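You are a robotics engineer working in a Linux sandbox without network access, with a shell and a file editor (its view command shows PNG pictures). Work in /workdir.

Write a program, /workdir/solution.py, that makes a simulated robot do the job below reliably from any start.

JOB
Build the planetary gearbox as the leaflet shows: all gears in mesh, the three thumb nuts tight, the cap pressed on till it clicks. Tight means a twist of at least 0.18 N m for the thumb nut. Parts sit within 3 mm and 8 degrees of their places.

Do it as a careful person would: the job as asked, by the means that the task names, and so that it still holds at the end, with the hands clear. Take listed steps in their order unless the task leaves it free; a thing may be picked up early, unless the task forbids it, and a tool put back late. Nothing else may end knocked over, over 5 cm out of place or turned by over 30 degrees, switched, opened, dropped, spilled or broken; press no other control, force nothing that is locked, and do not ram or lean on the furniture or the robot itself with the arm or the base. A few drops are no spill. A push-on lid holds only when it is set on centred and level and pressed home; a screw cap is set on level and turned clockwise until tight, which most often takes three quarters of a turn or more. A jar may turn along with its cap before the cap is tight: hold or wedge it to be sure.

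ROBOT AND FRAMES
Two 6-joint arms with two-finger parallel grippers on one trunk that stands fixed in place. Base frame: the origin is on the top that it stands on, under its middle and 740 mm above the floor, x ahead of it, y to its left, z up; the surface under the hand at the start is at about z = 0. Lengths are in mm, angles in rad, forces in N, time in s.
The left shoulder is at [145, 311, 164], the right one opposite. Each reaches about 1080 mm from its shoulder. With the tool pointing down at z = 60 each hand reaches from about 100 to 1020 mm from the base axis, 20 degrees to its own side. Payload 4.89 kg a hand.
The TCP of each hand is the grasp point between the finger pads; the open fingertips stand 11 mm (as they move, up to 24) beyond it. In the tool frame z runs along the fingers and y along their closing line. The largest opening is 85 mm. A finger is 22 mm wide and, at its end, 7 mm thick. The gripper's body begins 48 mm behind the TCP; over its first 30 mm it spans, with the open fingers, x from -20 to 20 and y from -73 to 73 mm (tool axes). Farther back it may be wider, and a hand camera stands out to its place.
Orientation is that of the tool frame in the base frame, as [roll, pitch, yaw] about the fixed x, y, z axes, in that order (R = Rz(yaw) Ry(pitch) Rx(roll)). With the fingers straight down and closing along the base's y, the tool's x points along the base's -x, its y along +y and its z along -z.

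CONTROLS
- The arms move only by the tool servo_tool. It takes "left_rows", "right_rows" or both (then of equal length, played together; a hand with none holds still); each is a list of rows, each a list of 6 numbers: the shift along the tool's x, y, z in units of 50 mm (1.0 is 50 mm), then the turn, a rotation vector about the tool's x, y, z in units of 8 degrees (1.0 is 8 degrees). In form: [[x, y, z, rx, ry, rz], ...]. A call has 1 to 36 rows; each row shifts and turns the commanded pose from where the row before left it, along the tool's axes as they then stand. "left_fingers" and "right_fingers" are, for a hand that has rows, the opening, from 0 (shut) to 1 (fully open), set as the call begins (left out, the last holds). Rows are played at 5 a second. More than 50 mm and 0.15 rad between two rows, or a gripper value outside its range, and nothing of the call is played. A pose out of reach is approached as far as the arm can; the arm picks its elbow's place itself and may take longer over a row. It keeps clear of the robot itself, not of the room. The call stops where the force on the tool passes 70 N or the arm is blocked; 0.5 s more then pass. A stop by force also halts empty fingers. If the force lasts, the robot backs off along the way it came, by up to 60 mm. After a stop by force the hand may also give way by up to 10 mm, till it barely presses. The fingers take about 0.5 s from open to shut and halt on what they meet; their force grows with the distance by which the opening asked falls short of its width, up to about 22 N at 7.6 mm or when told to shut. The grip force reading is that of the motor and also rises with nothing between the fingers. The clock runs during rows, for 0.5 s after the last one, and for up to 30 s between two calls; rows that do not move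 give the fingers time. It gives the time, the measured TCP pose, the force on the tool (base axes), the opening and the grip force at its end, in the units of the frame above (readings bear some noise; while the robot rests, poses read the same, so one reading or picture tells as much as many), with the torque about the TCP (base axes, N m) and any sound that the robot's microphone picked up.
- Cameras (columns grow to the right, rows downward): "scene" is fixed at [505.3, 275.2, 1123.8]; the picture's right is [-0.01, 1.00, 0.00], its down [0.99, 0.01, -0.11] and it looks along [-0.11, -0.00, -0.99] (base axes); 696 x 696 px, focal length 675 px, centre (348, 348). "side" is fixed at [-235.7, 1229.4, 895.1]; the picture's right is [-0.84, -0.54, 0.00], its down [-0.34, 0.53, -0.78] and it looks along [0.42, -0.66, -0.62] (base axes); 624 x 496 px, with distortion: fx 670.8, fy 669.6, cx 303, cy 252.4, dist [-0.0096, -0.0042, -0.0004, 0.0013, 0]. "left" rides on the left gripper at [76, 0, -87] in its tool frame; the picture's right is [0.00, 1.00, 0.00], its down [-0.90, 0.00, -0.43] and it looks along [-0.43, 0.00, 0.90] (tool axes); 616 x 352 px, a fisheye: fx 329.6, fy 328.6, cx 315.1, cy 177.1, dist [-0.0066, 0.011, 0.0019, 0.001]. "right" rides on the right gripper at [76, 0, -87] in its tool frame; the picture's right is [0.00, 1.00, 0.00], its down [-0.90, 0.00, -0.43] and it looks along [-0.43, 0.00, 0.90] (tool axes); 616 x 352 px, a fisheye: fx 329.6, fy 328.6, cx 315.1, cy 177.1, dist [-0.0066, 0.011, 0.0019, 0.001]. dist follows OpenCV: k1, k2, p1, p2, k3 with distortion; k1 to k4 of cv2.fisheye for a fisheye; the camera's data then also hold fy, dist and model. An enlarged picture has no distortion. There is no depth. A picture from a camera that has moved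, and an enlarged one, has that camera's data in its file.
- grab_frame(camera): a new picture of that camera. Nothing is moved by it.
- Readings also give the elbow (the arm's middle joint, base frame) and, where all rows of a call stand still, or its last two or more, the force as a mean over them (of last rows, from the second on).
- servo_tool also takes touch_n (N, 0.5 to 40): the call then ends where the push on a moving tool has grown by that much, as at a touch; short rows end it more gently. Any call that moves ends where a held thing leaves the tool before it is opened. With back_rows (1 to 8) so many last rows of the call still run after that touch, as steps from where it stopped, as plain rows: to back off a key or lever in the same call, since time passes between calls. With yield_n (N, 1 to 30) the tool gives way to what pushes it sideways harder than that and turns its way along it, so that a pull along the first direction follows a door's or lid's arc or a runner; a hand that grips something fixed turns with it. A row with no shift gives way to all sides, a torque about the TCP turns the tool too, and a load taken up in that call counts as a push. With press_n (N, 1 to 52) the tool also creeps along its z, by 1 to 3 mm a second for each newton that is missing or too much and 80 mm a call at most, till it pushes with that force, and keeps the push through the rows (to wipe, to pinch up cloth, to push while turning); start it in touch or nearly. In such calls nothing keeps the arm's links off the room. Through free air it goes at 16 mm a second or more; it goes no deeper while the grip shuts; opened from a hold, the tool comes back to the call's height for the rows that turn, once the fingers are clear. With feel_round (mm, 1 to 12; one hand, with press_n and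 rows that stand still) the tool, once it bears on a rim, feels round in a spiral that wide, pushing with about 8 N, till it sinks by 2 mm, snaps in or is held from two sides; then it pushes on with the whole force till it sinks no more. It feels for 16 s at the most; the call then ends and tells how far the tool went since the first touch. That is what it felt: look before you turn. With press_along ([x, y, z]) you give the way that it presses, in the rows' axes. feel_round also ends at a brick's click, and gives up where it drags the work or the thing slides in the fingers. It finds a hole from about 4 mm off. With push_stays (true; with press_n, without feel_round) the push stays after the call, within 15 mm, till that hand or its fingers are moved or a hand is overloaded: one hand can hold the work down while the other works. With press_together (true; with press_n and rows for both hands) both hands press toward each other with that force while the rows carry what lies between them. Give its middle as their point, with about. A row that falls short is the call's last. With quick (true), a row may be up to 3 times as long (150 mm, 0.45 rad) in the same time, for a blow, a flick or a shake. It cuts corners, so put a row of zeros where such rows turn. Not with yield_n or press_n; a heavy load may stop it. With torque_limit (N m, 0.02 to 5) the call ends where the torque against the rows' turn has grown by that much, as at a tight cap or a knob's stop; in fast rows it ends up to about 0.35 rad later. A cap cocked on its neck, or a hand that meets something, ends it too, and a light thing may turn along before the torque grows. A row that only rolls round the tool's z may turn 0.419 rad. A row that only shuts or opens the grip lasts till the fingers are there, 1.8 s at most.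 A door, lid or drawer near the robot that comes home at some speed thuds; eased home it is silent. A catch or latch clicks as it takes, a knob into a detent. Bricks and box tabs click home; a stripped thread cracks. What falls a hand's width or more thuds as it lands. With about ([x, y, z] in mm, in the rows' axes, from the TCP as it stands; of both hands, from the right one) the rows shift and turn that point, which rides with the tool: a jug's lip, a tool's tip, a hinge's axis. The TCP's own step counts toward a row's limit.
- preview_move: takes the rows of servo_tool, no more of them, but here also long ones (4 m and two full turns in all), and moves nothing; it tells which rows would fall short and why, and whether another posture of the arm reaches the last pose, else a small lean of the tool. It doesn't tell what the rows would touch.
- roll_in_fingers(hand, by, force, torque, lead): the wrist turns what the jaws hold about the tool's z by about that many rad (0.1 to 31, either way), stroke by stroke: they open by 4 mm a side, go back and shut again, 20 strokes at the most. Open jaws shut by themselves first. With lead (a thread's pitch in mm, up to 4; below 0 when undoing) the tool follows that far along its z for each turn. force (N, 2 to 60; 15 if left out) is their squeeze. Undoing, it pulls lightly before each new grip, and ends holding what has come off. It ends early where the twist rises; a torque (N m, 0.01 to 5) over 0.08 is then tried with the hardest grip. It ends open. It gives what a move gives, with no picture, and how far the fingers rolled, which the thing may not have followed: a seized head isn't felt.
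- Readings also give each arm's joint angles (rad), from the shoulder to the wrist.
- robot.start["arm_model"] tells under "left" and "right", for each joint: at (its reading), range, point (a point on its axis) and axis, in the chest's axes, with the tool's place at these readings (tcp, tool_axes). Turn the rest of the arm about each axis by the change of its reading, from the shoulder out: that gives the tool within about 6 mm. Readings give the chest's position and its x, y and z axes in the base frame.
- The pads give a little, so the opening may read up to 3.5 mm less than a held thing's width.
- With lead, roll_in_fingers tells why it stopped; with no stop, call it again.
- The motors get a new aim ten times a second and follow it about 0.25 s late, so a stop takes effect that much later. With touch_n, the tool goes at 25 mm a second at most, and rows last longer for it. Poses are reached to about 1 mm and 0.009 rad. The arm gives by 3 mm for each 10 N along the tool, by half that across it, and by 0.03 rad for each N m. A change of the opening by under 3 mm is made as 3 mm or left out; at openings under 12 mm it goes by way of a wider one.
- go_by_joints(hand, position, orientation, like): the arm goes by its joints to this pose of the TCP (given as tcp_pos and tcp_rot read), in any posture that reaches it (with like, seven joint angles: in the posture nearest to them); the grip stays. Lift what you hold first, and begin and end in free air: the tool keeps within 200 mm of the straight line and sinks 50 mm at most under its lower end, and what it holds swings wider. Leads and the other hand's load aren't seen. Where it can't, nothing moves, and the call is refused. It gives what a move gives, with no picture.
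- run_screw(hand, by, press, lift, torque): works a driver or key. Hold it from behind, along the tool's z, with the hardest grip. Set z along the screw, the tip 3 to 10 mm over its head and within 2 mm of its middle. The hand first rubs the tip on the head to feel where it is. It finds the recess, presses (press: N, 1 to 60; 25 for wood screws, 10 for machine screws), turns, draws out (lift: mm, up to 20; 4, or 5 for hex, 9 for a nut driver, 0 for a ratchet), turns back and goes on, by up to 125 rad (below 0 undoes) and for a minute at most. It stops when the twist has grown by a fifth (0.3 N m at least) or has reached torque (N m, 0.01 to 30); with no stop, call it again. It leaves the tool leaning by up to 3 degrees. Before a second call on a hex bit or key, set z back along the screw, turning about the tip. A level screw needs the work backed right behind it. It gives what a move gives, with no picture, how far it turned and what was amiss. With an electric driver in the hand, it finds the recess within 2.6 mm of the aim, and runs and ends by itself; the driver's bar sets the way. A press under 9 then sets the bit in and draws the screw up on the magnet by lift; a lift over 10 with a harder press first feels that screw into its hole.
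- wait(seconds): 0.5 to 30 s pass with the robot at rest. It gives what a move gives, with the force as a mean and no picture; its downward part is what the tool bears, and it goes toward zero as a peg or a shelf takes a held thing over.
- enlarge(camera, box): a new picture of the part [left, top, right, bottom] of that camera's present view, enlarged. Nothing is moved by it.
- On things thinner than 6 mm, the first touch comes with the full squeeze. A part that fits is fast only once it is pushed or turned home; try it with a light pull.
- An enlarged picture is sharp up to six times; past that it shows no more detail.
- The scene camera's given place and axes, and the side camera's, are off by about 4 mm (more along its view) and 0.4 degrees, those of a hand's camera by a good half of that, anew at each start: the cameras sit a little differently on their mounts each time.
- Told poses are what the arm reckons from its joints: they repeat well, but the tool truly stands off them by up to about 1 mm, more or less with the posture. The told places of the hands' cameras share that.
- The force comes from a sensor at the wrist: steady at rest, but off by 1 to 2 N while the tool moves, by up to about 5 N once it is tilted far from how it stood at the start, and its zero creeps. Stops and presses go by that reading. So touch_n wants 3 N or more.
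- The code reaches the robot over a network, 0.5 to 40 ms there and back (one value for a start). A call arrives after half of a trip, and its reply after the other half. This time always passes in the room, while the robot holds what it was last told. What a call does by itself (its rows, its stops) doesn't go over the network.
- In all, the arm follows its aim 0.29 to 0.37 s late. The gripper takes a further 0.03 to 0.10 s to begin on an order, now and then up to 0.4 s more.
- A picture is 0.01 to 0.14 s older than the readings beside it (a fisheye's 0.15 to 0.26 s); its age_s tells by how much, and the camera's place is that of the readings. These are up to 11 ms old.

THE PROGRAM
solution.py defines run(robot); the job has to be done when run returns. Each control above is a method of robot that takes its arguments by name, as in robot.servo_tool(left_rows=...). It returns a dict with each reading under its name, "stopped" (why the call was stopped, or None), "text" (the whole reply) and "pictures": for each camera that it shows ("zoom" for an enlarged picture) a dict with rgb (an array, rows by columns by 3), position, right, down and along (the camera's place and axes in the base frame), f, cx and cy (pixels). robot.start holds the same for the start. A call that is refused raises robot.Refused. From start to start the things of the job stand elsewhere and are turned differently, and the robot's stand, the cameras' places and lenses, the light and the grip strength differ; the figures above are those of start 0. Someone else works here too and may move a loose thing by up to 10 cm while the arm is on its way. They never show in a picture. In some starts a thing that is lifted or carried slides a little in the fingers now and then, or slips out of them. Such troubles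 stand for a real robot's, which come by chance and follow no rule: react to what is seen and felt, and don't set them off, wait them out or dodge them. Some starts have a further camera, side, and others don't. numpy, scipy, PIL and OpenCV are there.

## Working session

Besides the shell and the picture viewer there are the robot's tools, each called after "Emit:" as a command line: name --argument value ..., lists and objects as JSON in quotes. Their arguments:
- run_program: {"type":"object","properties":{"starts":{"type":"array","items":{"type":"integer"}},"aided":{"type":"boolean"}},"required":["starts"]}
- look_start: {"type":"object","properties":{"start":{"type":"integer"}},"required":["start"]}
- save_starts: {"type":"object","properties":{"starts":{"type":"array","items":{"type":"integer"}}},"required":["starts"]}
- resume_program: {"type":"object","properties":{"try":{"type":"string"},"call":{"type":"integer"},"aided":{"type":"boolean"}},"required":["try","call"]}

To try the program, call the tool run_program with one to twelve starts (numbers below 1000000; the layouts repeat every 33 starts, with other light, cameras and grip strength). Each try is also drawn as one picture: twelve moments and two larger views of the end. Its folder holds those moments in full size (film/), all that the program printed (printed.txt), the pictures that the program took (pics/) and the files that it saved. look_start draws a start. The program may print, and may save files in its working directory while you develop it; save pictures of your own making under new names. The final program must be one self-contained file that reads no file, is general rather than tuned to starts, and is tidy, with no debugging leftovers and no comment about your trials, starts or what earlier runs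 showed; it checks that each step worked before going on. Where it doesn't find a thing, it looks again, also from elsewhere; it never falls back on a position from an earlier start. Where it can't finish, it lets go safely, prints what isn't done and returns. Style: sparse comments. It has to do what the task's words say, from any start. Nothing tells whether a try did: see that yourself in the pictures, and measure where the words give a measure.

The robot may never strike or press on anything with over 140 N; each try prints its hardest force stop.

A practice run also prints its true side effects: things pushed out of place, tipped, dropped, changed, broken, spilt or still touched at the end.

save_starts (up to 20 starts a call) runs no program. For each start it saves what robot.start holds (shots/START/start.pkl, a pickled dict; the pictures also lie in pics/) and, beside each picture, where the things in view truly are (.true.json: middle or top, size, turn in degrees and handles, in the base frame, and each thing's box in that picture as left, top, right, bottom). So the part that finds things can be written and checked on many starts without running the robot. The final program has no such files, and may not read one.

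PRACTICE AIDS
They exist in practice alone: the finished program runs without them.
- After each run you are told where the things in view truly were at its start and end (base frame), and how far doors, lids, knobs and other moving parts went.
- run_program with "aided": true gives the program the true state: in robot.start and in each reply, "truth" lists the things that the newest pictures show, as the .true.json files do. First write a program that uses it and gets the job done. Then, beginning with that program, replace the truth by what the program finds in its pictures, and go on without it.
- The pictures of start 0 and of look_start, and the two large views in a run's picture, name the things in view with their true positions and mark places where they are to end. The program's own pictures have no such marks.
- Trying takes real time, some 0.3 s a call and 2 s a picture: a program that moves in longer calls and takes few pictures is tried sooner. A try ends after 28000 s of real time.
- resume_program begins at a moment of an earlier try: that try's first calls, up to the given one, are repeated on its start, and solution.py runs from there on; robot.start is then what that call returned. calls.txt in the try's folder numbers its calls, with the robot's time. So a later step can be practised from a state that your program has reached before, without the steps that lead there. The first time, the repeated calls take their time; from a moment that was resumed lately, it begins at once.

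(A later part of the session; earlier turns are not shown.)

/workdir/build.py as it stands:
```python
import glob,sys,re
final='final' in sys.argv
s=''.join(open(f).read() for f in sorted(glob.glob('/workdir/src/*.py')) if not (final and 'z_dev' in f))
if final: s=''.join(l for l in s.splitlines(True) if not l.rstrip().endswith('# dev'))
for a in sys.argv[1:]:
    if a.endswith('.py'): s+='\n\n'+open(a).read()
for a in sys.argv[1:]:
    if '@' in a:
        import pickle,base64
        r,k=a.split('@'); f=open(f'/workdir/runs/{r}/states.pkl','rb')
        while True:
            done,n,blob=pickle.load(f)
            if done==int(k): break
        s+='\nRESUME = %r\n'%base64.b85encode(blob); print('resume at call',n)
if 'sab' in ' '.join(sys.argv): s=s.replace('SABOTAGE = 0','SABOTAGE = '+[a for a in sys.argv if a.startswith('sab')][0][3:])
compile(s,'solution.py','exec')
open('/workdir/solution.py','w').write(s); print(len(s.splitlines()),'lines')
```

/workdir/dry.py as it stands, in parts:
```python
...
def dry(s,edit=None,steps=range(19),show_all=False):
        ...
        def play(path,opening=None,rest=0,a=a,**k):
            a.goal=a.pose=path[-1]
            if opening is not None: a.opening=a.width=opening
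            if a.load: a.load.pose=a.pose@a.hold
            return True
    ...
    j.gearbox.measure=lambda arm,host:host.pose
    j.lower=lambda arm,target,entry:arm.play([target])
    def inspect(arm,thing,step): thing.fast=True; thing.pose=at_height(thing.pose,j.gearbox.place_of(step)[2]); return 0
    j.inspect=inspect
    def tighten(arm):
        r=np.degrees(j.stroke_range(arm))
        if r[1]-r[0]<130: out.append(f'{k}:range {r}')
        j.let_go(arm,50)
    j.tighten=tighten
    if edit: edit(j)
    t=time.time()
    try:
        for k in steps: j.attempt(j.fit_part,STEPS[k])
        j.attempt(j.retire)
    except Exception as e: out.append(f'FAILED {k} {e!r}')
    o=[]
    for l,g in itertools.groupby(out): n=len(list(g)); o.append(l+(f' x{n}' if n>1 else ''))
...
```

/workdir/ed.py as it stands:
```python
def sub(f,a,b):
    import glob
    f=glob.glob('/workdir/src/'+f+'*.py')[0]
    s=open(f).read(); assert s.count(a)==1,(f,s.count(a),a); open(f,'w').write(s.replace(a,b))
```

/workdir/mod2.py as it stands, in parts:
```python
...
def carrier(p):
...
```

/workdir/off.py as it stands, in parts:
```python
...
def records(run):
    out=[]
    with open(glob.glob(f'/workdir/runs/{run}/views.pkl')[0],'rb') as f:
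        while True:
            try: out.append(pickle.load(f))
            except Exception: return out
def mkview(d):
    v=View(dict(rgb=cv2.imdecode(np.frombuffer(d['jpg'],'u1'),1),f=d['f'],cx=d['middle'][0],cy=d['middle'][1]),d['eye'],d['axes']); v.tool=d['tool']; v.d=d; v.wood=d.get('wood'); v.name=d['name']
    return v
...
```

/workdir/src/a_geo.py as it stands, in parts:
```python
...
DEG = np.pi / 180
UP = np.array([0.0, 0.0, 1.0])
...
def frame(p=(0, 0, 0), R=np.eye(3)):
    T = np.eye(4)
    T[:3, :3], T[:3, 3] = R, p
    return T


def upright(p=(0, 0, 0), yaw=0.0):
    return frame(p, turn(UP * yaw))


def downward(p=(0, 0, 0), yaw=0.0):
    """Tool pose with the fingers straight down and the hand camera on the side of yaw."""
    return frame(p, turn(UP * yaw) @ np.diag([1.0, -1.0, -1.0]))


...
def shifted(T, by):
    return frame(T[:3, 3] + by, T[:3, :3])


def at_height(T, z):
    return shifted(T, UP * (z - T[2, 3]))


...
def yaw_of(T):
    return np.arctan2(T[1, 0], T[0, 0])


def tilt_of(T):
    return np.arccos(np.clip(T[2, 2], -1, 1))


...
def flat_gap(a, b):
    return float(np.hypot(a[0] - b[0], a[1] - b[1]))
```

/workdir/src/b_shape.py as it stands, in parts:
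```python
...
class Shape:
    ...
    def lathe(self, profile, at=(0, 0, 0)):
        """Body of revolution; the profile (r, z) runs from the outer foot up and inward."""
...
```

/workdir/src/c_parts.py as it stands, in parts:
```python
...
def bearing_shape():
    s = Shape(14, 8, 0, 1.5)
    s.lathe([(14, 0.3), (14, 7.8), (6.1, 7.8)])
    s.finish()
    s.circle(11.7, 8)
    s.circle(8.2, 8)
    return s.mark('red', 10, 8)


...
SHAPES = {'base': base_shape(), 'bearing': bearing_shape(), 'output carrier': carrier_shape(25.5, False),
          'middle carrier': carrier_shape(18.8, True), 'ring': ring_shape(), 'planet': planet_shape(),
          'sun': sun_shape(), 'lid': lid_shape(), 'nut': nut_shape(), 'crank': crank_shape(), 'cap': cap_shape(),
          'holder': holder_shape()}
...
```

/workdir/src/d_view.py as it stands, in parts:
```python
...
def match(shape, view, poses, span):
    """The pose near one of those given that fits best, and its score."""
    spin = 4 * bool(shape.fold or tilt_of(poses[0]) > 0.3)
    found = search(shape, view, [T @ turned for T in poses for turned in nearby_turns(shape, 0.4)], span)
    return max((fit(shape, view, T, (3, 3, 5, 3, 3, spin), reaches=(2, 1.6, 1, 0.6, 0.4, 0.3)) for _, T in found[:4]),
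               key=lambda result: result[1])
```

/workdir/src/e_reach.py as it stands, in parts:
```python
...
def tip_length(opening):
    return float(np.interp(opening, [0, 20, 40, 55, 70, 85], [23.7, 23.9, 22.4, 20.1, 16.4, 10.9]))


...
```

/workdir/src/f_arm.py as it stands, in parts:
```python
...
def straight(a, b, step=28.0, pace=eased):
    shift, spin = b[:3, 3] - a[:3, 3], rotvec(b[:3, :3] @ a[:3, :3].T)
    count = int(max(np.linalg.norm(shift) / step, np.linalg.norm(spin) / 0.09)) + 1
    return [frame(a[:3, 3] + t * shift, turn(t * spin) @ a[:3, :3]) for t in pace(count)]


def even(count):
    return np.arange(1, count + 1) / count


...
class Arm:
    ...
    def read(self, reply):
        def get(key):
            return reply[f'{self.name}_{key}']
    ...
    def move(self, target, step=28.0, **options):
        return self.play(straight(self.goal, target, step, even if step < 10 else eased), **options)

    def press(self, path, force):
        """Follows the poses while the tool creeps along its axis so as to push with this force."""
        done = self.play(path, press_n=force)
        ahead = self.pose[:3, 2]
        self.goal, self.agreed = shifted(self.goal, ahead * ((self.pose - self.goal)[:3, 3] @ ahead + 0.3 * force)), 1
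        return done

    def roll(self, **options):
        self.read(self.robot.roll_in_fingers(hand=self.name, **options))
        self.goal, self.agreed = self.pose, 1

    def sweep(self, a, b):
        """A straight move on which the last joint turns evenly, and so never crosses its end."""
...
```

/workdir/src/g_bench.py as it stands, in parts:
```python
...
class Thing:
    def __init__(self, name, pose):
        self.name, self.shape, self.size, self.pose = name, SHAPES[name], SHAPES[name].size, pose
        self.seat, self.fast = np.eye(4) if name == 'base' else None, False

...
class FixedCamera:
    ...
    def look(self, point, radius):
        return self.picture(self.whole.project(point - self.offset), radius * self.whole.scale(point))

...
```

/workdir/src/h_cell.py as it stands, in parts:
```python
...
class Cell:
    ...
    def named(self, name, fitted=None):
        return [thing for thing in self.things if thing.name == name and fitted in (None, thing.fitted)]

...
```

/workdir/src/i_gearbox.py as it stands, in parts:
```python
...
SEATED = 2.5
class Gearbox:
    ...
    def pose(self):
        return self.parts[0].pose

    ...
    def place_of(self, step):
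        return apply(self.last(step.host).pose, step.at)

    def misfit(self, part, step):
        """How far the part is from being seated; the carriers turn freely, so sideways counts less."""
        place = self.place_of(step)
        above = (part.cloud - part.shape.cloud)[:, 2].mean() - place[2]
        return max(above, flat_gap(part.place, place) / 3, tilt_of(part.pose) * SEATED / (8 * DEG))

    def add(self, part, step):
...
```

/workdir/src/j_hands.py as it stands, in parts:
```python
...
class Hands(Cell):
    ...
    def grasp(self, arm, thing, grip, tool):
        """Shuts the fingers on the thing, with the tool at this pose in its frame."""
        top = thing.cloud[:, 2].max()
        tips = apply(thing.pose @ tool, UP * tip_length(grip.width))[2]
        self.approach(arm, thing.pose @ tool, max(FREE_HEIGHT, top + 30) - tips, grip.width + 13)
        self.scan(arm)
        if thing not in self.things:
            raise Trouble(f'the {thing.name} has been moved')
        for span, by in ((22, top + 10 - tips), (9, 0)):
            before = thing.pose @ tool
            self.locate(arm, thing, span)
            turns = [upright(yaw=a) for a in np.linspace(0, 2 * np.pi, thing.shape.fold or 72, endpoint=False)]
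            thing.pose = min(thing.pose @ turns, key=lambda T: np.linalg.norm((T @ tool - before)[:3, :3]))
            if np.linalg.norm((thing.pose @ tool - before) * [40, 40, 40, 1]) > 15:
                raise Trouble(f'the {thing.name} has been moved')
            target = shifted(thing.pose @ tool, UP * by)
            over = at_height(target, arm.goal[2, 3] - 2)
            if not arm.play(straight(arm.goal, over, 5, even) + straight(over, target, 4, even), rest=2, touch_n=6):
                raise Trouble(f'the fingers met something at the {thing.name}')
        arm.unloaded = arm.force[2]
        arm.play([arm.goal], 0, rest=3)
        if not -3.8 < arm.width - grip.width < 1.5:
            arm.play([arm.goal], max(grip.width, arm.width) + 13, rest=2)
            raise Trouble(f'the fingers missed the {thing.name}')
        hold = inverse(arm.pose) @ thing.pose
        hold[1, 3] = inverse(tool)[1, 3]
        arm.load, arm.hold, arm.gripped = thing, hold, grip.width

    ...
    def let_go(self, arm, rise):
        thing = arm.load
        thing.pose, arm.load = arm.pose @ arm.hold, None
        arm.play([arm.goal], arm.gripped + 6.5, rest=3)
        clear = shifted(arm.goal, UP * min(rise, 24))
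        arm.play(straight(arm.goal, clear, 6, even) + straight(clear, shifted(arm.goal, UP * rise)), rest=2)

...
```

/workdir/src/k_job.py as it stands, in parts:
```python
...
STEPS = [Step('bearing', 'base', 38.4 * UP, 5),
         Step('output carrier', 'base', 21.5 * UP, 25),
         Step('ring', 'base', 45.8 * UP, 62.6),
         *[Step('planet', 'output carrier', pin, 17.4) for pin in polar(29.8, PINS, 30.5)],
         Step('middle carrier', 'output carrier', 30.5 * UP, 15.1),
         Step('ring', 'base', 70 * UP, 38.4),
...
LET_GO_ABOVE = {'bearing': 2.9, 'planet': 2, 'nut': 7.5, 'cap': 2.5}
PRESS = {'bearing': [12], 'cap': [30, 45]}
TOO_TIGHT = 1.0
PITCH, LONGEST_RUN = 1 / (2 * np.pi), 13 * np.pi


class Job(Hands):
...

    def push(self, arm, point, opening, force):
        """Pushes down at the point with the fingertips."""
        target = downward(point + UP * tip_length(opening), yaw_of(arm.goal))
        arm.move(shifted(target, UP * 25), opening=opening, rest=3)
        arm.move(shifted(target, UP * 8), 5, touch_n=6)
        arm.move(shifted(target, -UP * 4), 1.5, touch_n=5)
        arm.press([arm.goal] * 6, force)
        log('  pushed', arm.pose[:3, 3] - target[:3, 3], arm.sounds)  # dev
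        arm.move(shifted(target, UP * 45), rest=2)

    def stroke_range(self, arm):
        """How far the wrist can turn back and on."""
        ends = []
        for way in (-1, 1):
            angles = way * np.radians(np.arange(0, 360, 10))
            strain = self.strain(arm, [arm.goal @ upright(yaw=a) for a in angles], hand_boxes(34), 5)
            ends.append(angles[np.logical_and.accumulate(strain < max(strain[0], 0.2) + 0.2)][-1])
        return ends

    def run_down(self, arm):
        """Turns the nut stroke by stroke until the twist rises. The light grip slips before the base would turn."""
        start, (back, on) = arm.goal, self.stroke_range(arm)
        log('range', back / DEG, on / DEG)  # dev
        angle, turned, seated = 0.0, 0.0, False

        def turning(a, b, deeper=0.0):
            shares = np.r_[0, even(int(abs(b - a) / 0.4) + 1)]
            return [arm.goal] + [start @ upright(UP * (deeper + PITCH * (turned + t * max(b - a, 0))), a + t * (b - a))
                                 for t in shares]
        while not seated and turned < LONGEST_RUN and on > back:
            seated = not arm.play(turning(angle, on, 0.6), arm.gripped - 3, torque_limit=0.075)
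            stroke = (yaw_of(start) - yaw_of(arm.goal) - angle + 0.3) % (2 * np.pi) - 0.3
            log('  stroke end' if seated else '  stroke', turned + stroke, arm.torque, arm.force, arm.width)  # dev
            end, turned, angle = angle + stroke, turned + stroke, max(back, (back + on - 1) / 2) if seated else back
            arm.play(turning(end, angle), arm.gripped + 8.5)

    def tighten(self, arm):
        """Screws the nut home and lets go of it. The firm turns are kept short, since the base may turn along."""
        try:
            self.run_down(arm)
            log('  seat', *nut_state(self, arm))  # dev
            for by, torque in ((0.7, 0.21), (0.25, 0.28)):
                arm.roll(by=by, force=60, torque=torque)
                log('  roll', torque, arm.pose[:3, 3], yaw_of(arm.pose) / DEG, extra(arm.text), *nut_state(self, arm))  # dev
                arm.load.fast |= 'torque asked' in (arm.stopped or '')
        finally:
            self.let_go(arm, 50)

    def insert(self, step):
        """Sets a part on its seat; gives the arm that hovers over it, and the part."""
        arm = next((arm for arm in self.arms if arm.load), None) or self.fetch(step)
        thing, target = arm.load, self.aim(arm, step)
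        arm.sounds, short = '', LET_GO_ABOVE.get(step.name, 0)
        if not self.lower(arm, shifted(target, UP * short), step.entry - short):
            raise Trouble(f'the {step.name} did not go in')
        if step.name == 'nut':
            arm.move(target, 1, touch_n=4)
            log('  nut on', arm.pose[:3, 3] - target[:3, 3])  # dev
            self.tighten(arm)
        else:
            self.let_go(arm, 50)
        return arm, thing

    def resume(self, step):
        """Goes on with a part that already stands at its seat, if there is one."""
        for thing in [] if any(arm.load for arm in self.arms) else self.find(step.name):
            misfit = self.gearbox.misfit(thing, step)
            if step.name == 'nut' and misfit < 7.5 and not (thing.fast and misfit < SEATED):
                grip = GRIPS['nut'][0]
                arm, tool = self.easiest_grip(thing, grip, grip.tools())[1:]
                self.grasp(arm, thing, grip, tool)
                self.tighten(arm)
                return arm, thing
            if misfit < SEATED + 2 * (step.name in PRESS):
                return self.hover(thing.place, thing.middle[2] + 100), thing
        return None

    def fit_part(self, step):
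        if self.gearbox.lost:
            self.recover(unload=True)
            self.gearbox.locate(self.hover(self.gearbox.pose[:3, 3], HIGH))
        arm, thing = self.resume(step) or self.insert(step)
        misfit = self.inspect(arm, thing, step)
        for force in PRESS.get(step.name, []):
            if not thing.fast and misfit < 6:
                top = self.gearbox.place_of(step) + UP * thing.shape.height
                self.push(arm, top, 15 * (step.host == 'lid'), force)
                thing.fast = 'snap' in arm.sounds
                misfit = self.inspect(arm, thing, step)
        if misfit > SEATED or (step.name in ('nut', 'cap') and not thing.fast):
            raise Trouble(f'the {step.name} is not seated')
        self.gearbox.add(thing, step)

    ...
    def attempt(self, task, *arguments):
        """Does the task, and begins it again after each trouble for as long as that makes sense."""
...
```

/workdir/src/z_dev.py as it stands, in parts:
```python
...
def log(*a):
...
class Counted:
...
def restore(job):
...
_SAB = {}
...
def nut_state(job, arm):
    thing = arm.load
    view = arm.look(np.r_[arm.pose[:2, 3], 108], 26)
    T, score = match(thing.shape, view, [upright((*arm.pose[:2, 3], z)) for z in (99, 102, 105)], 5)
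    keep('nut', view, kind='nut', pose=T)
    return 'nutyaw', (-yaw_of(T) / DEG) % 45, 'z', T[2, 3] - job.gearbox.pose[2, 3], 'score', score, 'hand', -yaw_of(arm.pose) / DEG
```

View /workdir/view/m.png

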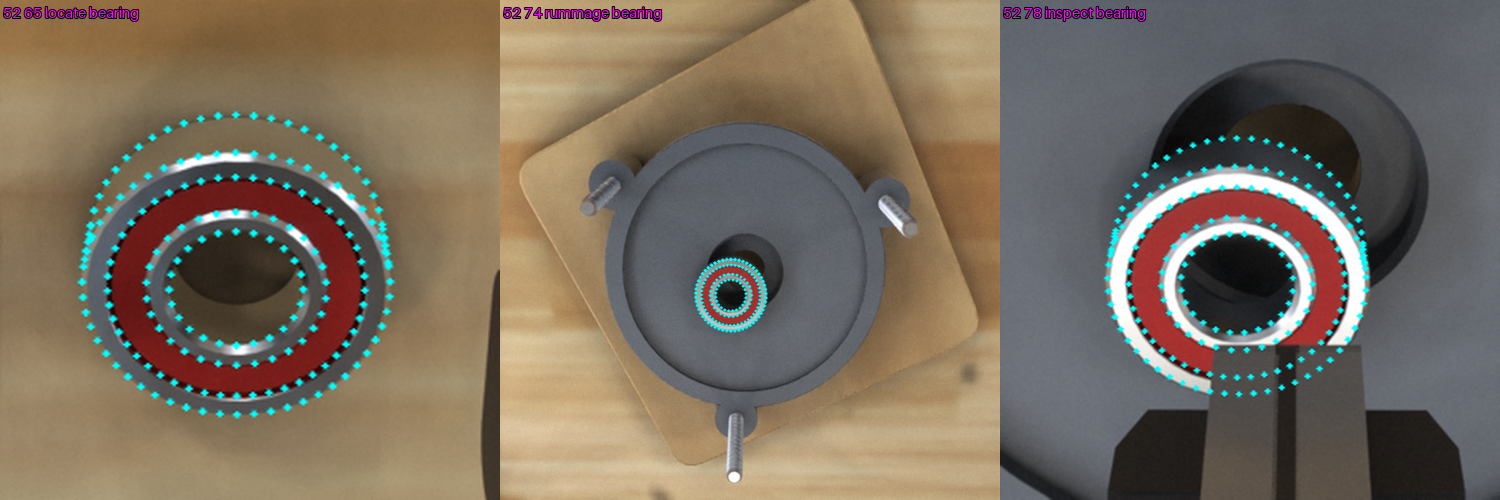

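```bash
cd /workdir && cat > t_e.py <<'EOF'
from ed import sub
sub('c_', 's.lathe([(14, 0.3), (14, 7.8), (6.1, 7.8)])', 's.lathe([(13.86, 0.55), (13.86, 7.8), (6.05, 7.8)])')
sub('i_', '''        """How far the part is from being seated; the carriers turn freely, so sideways counts less."""
        place = self.place_of(step)
        above = (part.cloud - part.shape.cloud)[:, 2].mean() - place[2]
        return max(above, flat_gap(part.place, place) / 3, tilt_of(part.pose) * SEATED / (8 * DEG))
''', '''        """How far the part is from being seated; a planet may have turned aside with its carrier."""
        place = self.place_of(step)
        above = (part.cloud - part.shape.cloud)[:, 2].mean() - place[2]
        aside = flat_gap(part.place, place) / (3 if part.name == 'planet' else 1.2)
        return max(above, aside, tilt_of(part.pose) * SEATED / (8 * DEG))
''')
sub('j_', '''            if not arm.play(straight(arm.goal, over, 5, even) + straight(over, target, 4, even), rest=2, touch_n=6):
                raise''', '''            arm.play(straight(arm.goal, over, 5, even) + straight(over, target, 4, even), rest=2, touch_n=6)
            if arm.stopped and arm.pose[2, 3] - target[2, 3] + by > 2.5:
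                raise''')
sub('f_', '''    def roll(self, **options):
        self.read(self.robot.roll_in_fingers(hand=self.name, **options))
        self.goal, self.agreed = self.pose, 1

''', '')
sub('g_', "self.seat, self.fast = np.eye(4) if name == 'base' else None, False", "self.seat, self.pushed, self.fast = np.eye(4) if name == 'base' else None, False, False")
sub('k_', '''PRESS = {'bearing': [12], 'cap': [30, 45]}
TOO_TIGHT = 1.0
PITCH, LONGEST_RUN = 1 / (2 * np.pi), 13 * np.pi
''', '''PRESS = {'bearing': [12], 'nut': [48], 'cap': [30, 45]}
TOO_TIGHT = 1.0
PITCH, LONGEST_RUN = 1 / (2 * np.pi), 13 * np.pi
TWIST_WANTED, TWIST_NEEDED = 0.27, 0.2
''')
sub('k_', '''    def push(self, arm, point, opening, force):
        """Pushes down at the point with the fingertips."""
        target = downward(point + UP * tip_length(opening), yaw_of(arm.goal))
''', '''    def push(self, arm, thing, step, force):
        """Pushes the part home with the fingertips; on a nut they turn as well."""
        opening = {'nut': 17, 'bearing': 15 * (step.host == 'lid')}.get(step.name, 0)
        top = self.gearbox.place_of(step) + UP * thing.shape.height
        target = downward(top + UP * tip_length(opening), yaw_of(arm.goal))
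''')
sub('k_', '''        arm.move(shifted(target, UP * 45), rest=2)
''', '''        thing.pushed = True
        thing.fast = self.tighten(arm, force) > TWIST_NEEDED if step.name == 'nut' else 'snap' in arm.sounds
        arm.move(frame(target[:3, 3] + UP * 45, arm.goal[:3, :3]), 20, rest=2)
''')
s=open('src/k_job.py').read()
a=s.index('    def run_down'); b=s.index('    def insert')
s=s[:a]+'''    def run_down(self, arm):
        """Turns the held nut stroke by stroke until the twist rises; the light grip slips before the base turns."""
        start, (back, on) = arm.goal, self.stroke_range(arm)
        log('range', back / DEG, on / DEG)  # dev
        angle, turned, seated = 0.0, 0.0, False

        def turning(a, b, deeper=0.0):
            shares = np.r_[0, even(int(abs(b - a) / 0.4) + 1)]
            return [arm.goal] + [start @ upright(UP * (deeper + PITCH * (turned + t * max(b - a, 0))), a + t * (b - a))
                                 for t in shares]
        while not seated and turned < LONGEST_RUN and on > back:
            seated = not arm.play(turning(angle, on, 0.6), arm.gripped - 3, torque_limit=0.075)
            stroke = (yaw_of(start) - yaw_of(arm.goal) - angle + 0.3) % (2 * np.pi) - 0.3
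            log('  stroke end' if seated else '  stroke', turned + stroke, arm.torque, arm.force, arm.width)  # dev
            end, turned, angle = angle + stroke, turned + stroke, max(back, on - 3.2) if seated else back
            arm.play(turning(end, angle), arm.gripped + 8.5)
        log('  seat', *nut_state(self, arm))  # dev

    def tighten(self, arm, force):
        """Turns the nut by pressing on its top, which outdoes the grip and holds the base still; gives the twist."""
        twists = [0.0] * 3
        for _ in range(min(int(self.stroke_range(arm)[1] / 0.18), 12)):
            unstrained = shifted(arm.goal, 0.12 * arm.force * [1, 1, 0])
            if not arm.press([unstrained, unstrained @ upright(yaw=0.18)], force):
                break
            twists.append(arm.torque[2])
            log('  twist', arm.torque, arm.force, arm.width)  # dev
            if np.mean(twists[-3:]) > TWIST_WANTED:
                break
        log('  tight', np.round(twists[3:], 2), *nut_state(self, arm))  # dev
        return np.mean(twists[-3:])

'''+s[b:]
open('src/k_job.py','w').write(s)
sub('k_', '''            self.tighten(arm)
        else:
            self.let_go(arm, 50)
        return arm, thing
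''', '''            self.run_down(arm)
        self.let_go(arm, 50)
        return arm, thing
''')
sub('k_', '''            if step.name == 'nut' and misfit < 7.5 and not (thing.fast and misfit < SEATED):
''', '''            if step.name == 'nut' and misfit < 7.5 and not (thing.fast and misfit < SEATED):
''')
sub('k_', '''                self.tighten(arm)
                return arm, thing
            if misfit < SEATED + 2 * (step.name in PRESS):
''', '''                self.run_down(arm)
                self.let_go(arm, 50)
                return arm, thing
            if misfit < SEATED + 2 * (step.name in PRESS and not thing.pushed):
''')
sub('k_', '''            if not thing.fast and misfit < 6:
                top = self.gearbox.place_of(step) + UP * thing.shape.height
                self.push(arm, top, 15 * (step.host == 'lid'), force)
                thing.fast = 'snap' in arm.sounds
''', '''            if not thing.fast and misfit < (1.2 if step.name == 'nut' else 6):
                self.push(arm, thing, step, force)
''')
sub('k_', '[arm.goal @ upright(yaw=a) for a in angles]', '[arm.pose @ upright(yaw=a) for a in angles]')
sub('z_', '''    thing = arm.load
    view = arm.look(np.r_[arm.pose[:2, 3], 108], 26)
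    T, score = match(thing.shape,''', '''    view = arm.look(np.r_[arm.pose[:2, 3], 108], 26)
    T, score = match(SHAPES['nut'],''')
EOF
PYTHONPATH=. python3 t_e.py && python3 build.py && cat > t_b.py <<'EOF'
from off import *
rows=[]
for r in sorted(glob.glob('runs/021_*')):
    ds=[d for d in records(r[5:]) if d['name']=='locate' and d.get('kind')=='bearing' and abs(d['pose'][2,3])<2]
    for d in ds[:4]:
        v=mkview(d); T,s=match(SHAPES['bearing'],v,[at_height(d['pose'],0)],5); rows.append((T[2,3],s))
rows=np.array(rows); print(np.percentile(rows[::2],[5,50,95],axis=0).T,np.percentile(rows[1::2],[5,50,95],axis=0).T)
EOF
OFFLINE=1 python3 t_b.py
```

```text
1967 lines
[[-4.38 -1.77  0.01]
 [ 0.83  0.89  0.92]] [[-2.12 -0.57  0.22]
 [ 0.68  0.87  0.91]]
```

```bash
cd /workdir && cat > t_e.py <<'EOF'
from ed import sub
sub('k_', "misfit < (1.2 if step.name == 'nut' else 6)", "misfit < (SEATED if step.name == 'nut' else 6)")
EOF
PYTHONPATH=. python3 t_e.py; grep -A1 "=== STEP 14" runs/021_start33/log.txt | cut -c1-120; cat > probe.py <<'EOF'
def probe(robot):
    robot = Counted(robot); job = Job(robot); restore(job)
    for arm in job.arms: arm.goal = arm.pose; arm.opening = arm.width
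    nut = min(job.named('nut'), key=lambda t: flat_gap(t.place, np.array(NUT)))
    nut.pose = upright(job.gearbox.place_of(STEPS[14]))
    arm = job.arms[0]; arm.move(shifted(arm.goal, 50 * UP), 9, rest=2)
    for k in (14, 15):
        log('=== STEP', k, 'nut')
        job.attempt(job.fit_part, STEPS[k])
    job.attempt(job.retire)
EOF
awk '/=== STEP 14/,/=== STEP 15/' runs/021_start33/log.txt | grep -E "fetch|put down|bring" | cut -c1-120
```

```text
 1686 === STEP 14 nut call 420
 1687 fetch nut left [137.84  15.79  -0.08] cost 0.09 unavoidable 0.06 [np.float64(0.15), np.float64(0.25), np.float64(0
 1687 fetch nut left [137.84  15.79  -0.08] cost 0.09 unavoidable 0.06 [np.float64(0.15), np.float64(0.25), np.float64(0
```

```bash
cd /workdir && echo "NUT = (137.8, 15.8, 0)" >> probe.py && python3 build.py probe.py 021_start33@14
```

```text
resume at call 420
1982 lines
```

Emit:
resume_program --try "021_start33" --call 453

```text
start 33: the program ran to its end; ended at 1067 s after 112 calls; force stops 0; side effects: none; picture: runs/024_start33/film.png
truly, at the start (base frame, mm): gearbox base middle [307.0, 279.0, 54.0], turned -91.0 degrees; ring gear middle [224.0, 482.0, 12.0], turned -71.0 degrees; ring gear middle [160.0, 670.0, 12.0], turned 177.0 degrees; output carrier middle [455.0, 352.0, 24.0], turned -24.0 degrees; middle carrier middle [638.0, 72.0, 20.0], turned 86.0 degrees; planet gear middle [470.0, -8.0, 9.0], turned 37.0 degrees; planet gear middle [192.0, 209.0, 9.0], turned 7.0 degrees; planet gear middle [177.0, 295.0, 9.0], turned 50.0 degrees; planet gear middle [485.0, 160.0, 9.0], turned -180.0 degrees; planet gear middle [496.0, 93.0, 9.0], turned 148.0 degrees; planet gear middle [478.0, 252.0, 9.0], turned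 -109.0 degrees; sun gear middle [138.0, -66.0, 28.0], turned 55.0 degrees; gearbox lid middle [392.0, 495.0, 8.0], turned 171.0 degrees; ball bearing middle [356.0, 609.0, 4.0], turned -177.0 degrees; ball bearing middle [439.0, 605.0, 4.0], turned 7.0 degrees; gearbox crank middle [99.0, 161.0, 16.0], turned -12.0 degrees
truly, at the end (base frame, mm): gearbox base middle [308.0, 279.0, 54.0], turned -91.0 degrees; ring gear middle [299.0, 273.0, 83.0], turned 149.0 degrees; ring gear middle [310.0, 279.0, 59.0], turned -91.0 degrees; output carrier middle [307.0, 272.0, 45.0], turned 29.0 degrees; middle carrier middle [308.0, 272.0, 72.0], turned 30.0 degrees; planet gear middle [319.0, 305.0, 85.0], turned -106.0 degrees; planet gear middle [274.0, 279.0, 85.0], turned 162.0 degrees; planet gear middle [318.0, 253.0, 85.0], turned 131.0 degrees; planet gear middle [318.0, 253.0, 61.0], turned 103.0 degrees; planet gear middle [319.0, 304.0, 61.0], turned 15.0 degrees; planet gear middle [274.0, 280.0, 61.0], turned 13.0 degrees; sun gear middle [304.0, 279.0, 104.0], turned 152.0 degrees; gearbox lid middle [300.0, 284.0, 102.0], turned 29.0 degrees; ball bearing middle [303.0, 279.0, 43.0], turned 62.0 degrees; ball bearing middle [304.0, 279.0, 109.0], turned -53.0 degrees; gearbox crank middle [99.0, 161.0, 16.0], turned -12.0 degrees
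```

```bash
cd /workdir; grep -E "STEP|twist|tight|seat|gearbox|TROUBLE|pushed|inspect|stroke end" runs/024_start33/log.txt | cut -c1-200
```

```text
    0 === STEP 14 nut
   15 TROUBLE the nut has been moved
   47   stroke end 0.34 [ 0.11 -0.01 -0.05] [ 0.2 -0.3  0.7] 25.6
   53   seat nutyaw 44.68 z 99.22 score 0.9 hand 167.82
   59 gearbox 7 0.84 [303.52 277.09   0.38] -90.95 moved [ 0.57 -0.64  0.23]
   61 inspect 8 nut 0.94 [-0.46  0.45 -0.11] 0.14 level 0.94 [-0.5   0.47  0.  ]
   79   pushed [ 0.79 -0.1   0.35] 
   86   twist [0.2 0.1 0.1] [-8.   0.3 46.6] 18.3
   94   twist [0.18 0.11 0.21] [-6.5  0.  47.1] 18.8
  101   twist [0.14 0.13 0.19] [-3.5 -0.4 45.7] 18.8
  108   twist [0.05 0.04 0.3 ] [-1.4 -0.1 47.9] 18.3
  115   twist [0.03 0.22 0.33] [-3.5  0.2 48.5] 18.8
  117   tight [0.1  0.21 0.19 0.3  0.33] nutyaw 0.29 z 98.76 score 0.89 hand -141.46
  127 gearbox 10 0.75 [303.79 277.09   1.4 ] -91.0 moved [ 0.27 -0.    1.02]
  129 inspect 11 nut 0.93 [-0.73  0.51 -1.1 ] 0.21 level 0.92 [-1.1   0.88  0.  ]
  129 === STEP 15 nut
  177 gearbox 17 0.77 [303.22 278.01   1.17] -90.82 moved [-0.57  0.92 -0.24]
  418   stroke end 37.12 [ 0.1  -0.09 -0.01] [-0.2 -0.3  0.1] 25.2
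  425   seat nutyaw 42.88 z 98.58 score 0.89 hand 143.41
  431 gearbox 19 0.81 [302.96 278.14   0.92] -90.9 moved [-0.27  0.12 -0.24]
  433 inspect 20 nut 0.91 [-0.15  0.06 -0.36] 0.12 level 0.91 [-0.26 -0.05  0.  ]
  452   pushed [ 0.92 -0.46  0.21] 
  465   tight [] nutyaw 8.88 z 99.5 score 0.69 hand 154.01
  470 gearbox 22 0.8 [302.97 278.24   1.04] -90.89 moved [0.02 0.11 0.12]
  472 inspect 23 nut 0.9 [-0.03 -0.04 -0.55] 0.16 level 0.9 [-0.21 -0.11  0.  ]
  472 TROUBLE the nut is not seated
  499   stroke end 0.19 [ 0.07 -0.12 -0.04] [0.1 0.4 0. ] 25.2
  503   seat nutyaw 8.12 z 98.67 score 0.89 hand 146.28
  510 gearbox 28 0.81 [303.12 278.23   0.99] -90.82 moved [ 0.14 -0.01 -0.06]
  512 inspect 29 nut 0.91 [-0.    0.04 -0.57] 0.08 level 0.91 [-0.19 -0.11  0.  ]
  533   pushed [ 0.94 -0.72  0.24] 
  542   twist [0.22 0.28 0.11] [-8.8 -3.1 51.2] 17.6
  554   twist [0.11 0.13 0.  ] [-5.6  0.1 46. ] 18.8
  564   twist [ 0.1   0.02 -0.1 ] [-2.9  0.2 46.2] 20.0
  574   twist [-0.05  0.19  0.19] [-4.4 -1.3 49.7] 20.0
  584   twist [-0.05  0.    0.32] [ 0.6 -2.5 45.9] 20.0
  591   twist [0.03 0.21 0.41] [-5.4 -0.8 53. ] 20.9
  592   tight [ 0.11  0.   -0.1   0.19  0.32  0.41] nutyaw 21.8 z 98.54 score 0.79 hand -152.29
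  602 gearbox 31 0.65 [303.72 276.98   0.57] -90.92 moved [ 0.61 -1.26 -0.41]
  605 inspect 32 nut 0.9 [-0.38  1.11 -0.41] 0.1 level 0.9 [-0.53  1.21  0.  ]
```

```bash
cd /workdir && awk '$1>=433 && $1<=470 || $1>=525 && $1<=600' runs/024_start33/log.txt | cut -c1-330; head -8 runs/024_start33/log.txt | cut -c1-200
```

```text
  433 inspect 20 nut 0.91 [-0.15  0.06 -0.36] 0.12 level 0.91 [-0.26 -0.05  0.  ]
  434   play left 4 {'left_fingers': 0.2} [273.6 330.6 165.6] err [-0.18  0.04 -0.19] F [-0.6 -0.4  0.4] w 16.8  
  436   play left 4 {'touch_n': 6} [273.9 330.5 148.9] err [ 0.12 -0.06  0.11] F [-0.4 -0.8  0.4] w 16.8  
  441   play left 9 {'touch_n': 5} [274.2 330.6 141.2] err [0.42 0.04 4.41] F [-0.2 -0.2  1.6] w 16.4 stopped in row 9 (left hand): the force on the tool changed by as much as was asked; the commanded pose now lies on the row's line, as far along as the tool got stopped in row 9 (left hand): the force on the tool changed by as m
  452   play left 6 {'press_n': 48} [274.7 330.1 141. ] err [ 0.86 -0.46 -0.24] F [-9.7 -5.2 49.1] w 18.8  
  452   pushed [ 0.92 -0.46  0.21] 
  463   play left 2 {'press_n': 48} [273.6 331.5 140.9] err [ 1.    1.46 14.29] F [ 0.5 -0.3  1.9] w 17.6 stopped in row 2 (left hand): the held thing left the tool; the commanded pose is now the measured one stopped in row 2 (left hand): the held thing left the tool; the commanded pose is now the measured one
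  465   tight [] nutyaw 8.88 z 99.5 score 0.69 hand 154.01
  468   play left 5 {} [273.2 330.7 200.4] err [-0.58  0.14 14.61] F [-0.3 -0.3 -0.6] w 16.8  
  470 gearbox 22 0.8 [302.97 278.24   1.04] -90.89 moved [0.02 0.11 0.12]
  533   play left 6 {'press_n': 48} [274.8 329.9 141.1] err [ 0.86 -0.72 -0.19] F [-10.1  -3.5  46.1] w 18.3  
  533   pushed [ 0.94 -0.72  0.24] 
  542   play left 2 {'press_n': 48} [274.3 330.1 141.1] err [ 1.64 -0.2  14.39] F [-8.8 -3.1 51.2] w 17.6  
  542   twist [0.22 0.28 0.11] [-8.8 -3.1 51.2] 17.6
  554   play left 2 {'press_n': 48} [274.1 330.1 140.7] err [ 2.49  0.17 14.  ] F [-5.6  0.1 46. ] w 18.8  
  554   twist [0.11 0.13 0.  ] [-5.6  0.1 46. ] 18.8
  564   play left 2 {'press_n': 48} [273.9 329.8 140.5] err [ 2.96 -0.15 14.21] F [-2.9  0.2 46.2] w 20.0  
  564   twist [ 0.1   0.02 -0.1 ] [-2.9  0.2 46.2] 20.0
  574   play left 2 {'press_n': 48} [273.7 329.9 140.5] err [ 3.11 -0.07 14.42] F [-4.4 -1.3 49.7] w 20.0  
  574   twist [-0.05  0.19  0.19] [-4.4 -1.3 49.7] 20.0
  584   play left 2 {'press_n': 48} [273.5 329.8 140.5] err [ 3.44 -0.01 14.43] F [ 0.6 -2.5 45.9] w 20.0  
  584   twist [-0.05  0.    0.32] [ 0.6 -2.5 45.9] 20.0
  591   play left 2 {'press_n': 48} [273.4 329.9 140.4] err [ 3.26  0.39 14.33] F [-5.4 -0.8 53. ] w 20.9  
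  591   twist [0.03 0.21 0.41] [-5.4 -0.8 53. ] 20.9
  592   tight [ 0.11  0.   -0.1   0.19  0.32  0.41] nutyaw 21.8 z 98.54 score 0.79 hand -152.29
  600   play left 6 {} [273.8 330.1 177. ] err [-0.06 -0.52 -8.86] F [-0.1 -0.3 -0.2] w 17.6 stopped in row 4 (left hand): the held thing left the tool; the commanded pose is now the measured one stopped in row 4 (left hand): the held thing left the tool; the commanded pose is now the measured one
    0   play left 8 {} [363.2 276.7 180.8] err [ 0.7 -0.2 -0.6] F [-0.5 -0.4 -0.3] w 32.8  
    0 === STEP 14 nut
    0 travel left [362.94 276.85 169.72] yaw 22.5 extra 0.0 38
    8   play left 36 {'left_fingers': 0.44} [363.3 276.5 169.9] err [ 0.37 -0.35 -0.06] F [-0.1 -0.4  0.3] w 37.7  
    9   play left 4 {'left_fingers': 0.44} [363.3 276.5 169.9] err [ 0.36 -0.35  0.18] F [-0.6 -0.7  0.1] w 37.7  
   15 locate 2 nut 0.89 0.0 moved [-46.39 -19.05 -99.15] free z 99.47 tilt 0.19 [316.55 257.81   0.  ] 16.04
   15 TROUBLE the nut has been moved
   18   play left 6 {} [362.9 276.4 200.2] err [-0.13 -0.36  0.2 ] F [-0.1 -0.7 -0.6] w 37.7  
```

```bash
cd /workdir && cat > t_e.py <<'EOF'
from ed import sub
sub('f_', '''        self.goal, self.agreed = shifted(self.goal, ahead * ((self.pose - self.goal)[:3, 3] @ ahead + 0.3 * force)), 1
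''', '''        self.goal, self.agreed = shifted(self.goal, ahead * ahead.dot((self.pose - self.goal)[:3, 3] - 0.3 * self.force)), 1
''')
sub('f_', '''        ahead = self.pose[:3, 2]
        self.goal, self.agreed = shifted(self.goal, ahead * ahead.dot((self.pose - self.goal)[:3, 3] - 0.3 * self.force)), 1
''', '''        ahead, off = self.pose[:3, 2], (self.pose - self.goal)[:3, 3] - 0.3 * self.force
        self.goal, self.agreed = shifted(self.goal, ahead * (ahead @ off)), 1
''')
s=open('src/k_job.py').read()
a=s.index('    def tighten'); b=s.index('    def insert')
s=s[:a]+'''    def tighten(self, arm, force):
        """Turns the nut by pressing on its top, which outdoes the grip and holds the base still; gives the twist."""
        twists = [0.0] * 5
        for _ in range(min(int(self.stroke_range(arm)[1] / 0.18), 15)):
            unstrained = shifted(arm.goal, 0.15 * arm.force * [1, 1, 0])
            if arm.press([unstrained, unstrained @ upright(yaw=0.18)], force):
                twists.append(arm.torque[2])
            log('  twist', arm.torque, arm.force, arm.width)  # dev
            if np.mean(twists[-5:]) > TWIST_WANTED:
                break
        log('  tight', np.round(twists[5:], 2), *nut_state(self, arm))  # dev
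        return np.mean(twists[-5:])

'''+s[b:]
open('src/k_job.py','w').write(s)
sub('k_', 'TWIST_WANTED, TWIST_NEEDED = 0.27, 0.2', 'TWIST_WANTED, TWIST_NEEDED = 0.26, 0.2')
sub('k_', '''        arm.move(frame(target[:3, 3] + UP * 45, arm.goal[:3, :3]), 20, rest=2)
''', '''        for rise in (5, 45):
            arm.move(frame(target[:3, 3] + UP * rise, arm.goal[:3, :3]), 9, rest=2)
''')
EOF
PYTHONPATH=. python3 t_e.py; python3 - <<'EOF'
s=open('/workdir/dry.py').read()
s=s.replace("        j.let_go(arm,50)\n","").replace("j.tighten=tighten","j.run_down=tighten")
open('/workdir/dry.py','w').write(s)
EOF
python3 build.py && python3 dry.py 19 && python3 lint.py
```

```text
1967 lines
19 6s 
unused local meant in past
unused local point in resting_poses
unused local pose in square_with_board
unused local views in square_with_board
unused local name in named
unused local fitted in named
unused local points in errors
unused local names in last
unused local centred in follow_hexagon
unused local place in seats
unused local slant in tools
unused local raised in tools
unused local x in all_round
unused local point in hover
unused local height in hover
unused local unlike in hover
unused local spot in put_down
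unused local seats in fetch
unused local unlike in fetch
unused local thing in easiest_grip
unused local grip in easiest_grip
unused local axis in lower
unused local twist in lower
unused local deeper in turning
undefined probe in run
unused local step in sabotage
unused __getattr__
unused globals ['run']
stored never read set()
own attrs unknown set()
long lines [252, 1224, 1904, 1906, 1912, 1920, 1929, 1930, 1931, 1967]
```

```bash
cd /workdir && cat > t_e.py <<'EOF'
from ed import sub
sub('z_', "_SAB['first'] = _SAB['rng'].choice([0, 1, 2, 3, 5, 6, 8, 10, 11, 13, 15, 17])", "_SAB['first'] = _SAB['rng'].choice([0, 1, 2, 3, 5, 6, 8, 10, 11, 13, 15, 17, 17, 18, 18])")
sub('z_', "rng.random() < 0.4", "rng.random() < 0.7")
EOF
PYTHONPATH=. python3 t_e.py; python3 build.py sab1
```

```text
1967 lines
```

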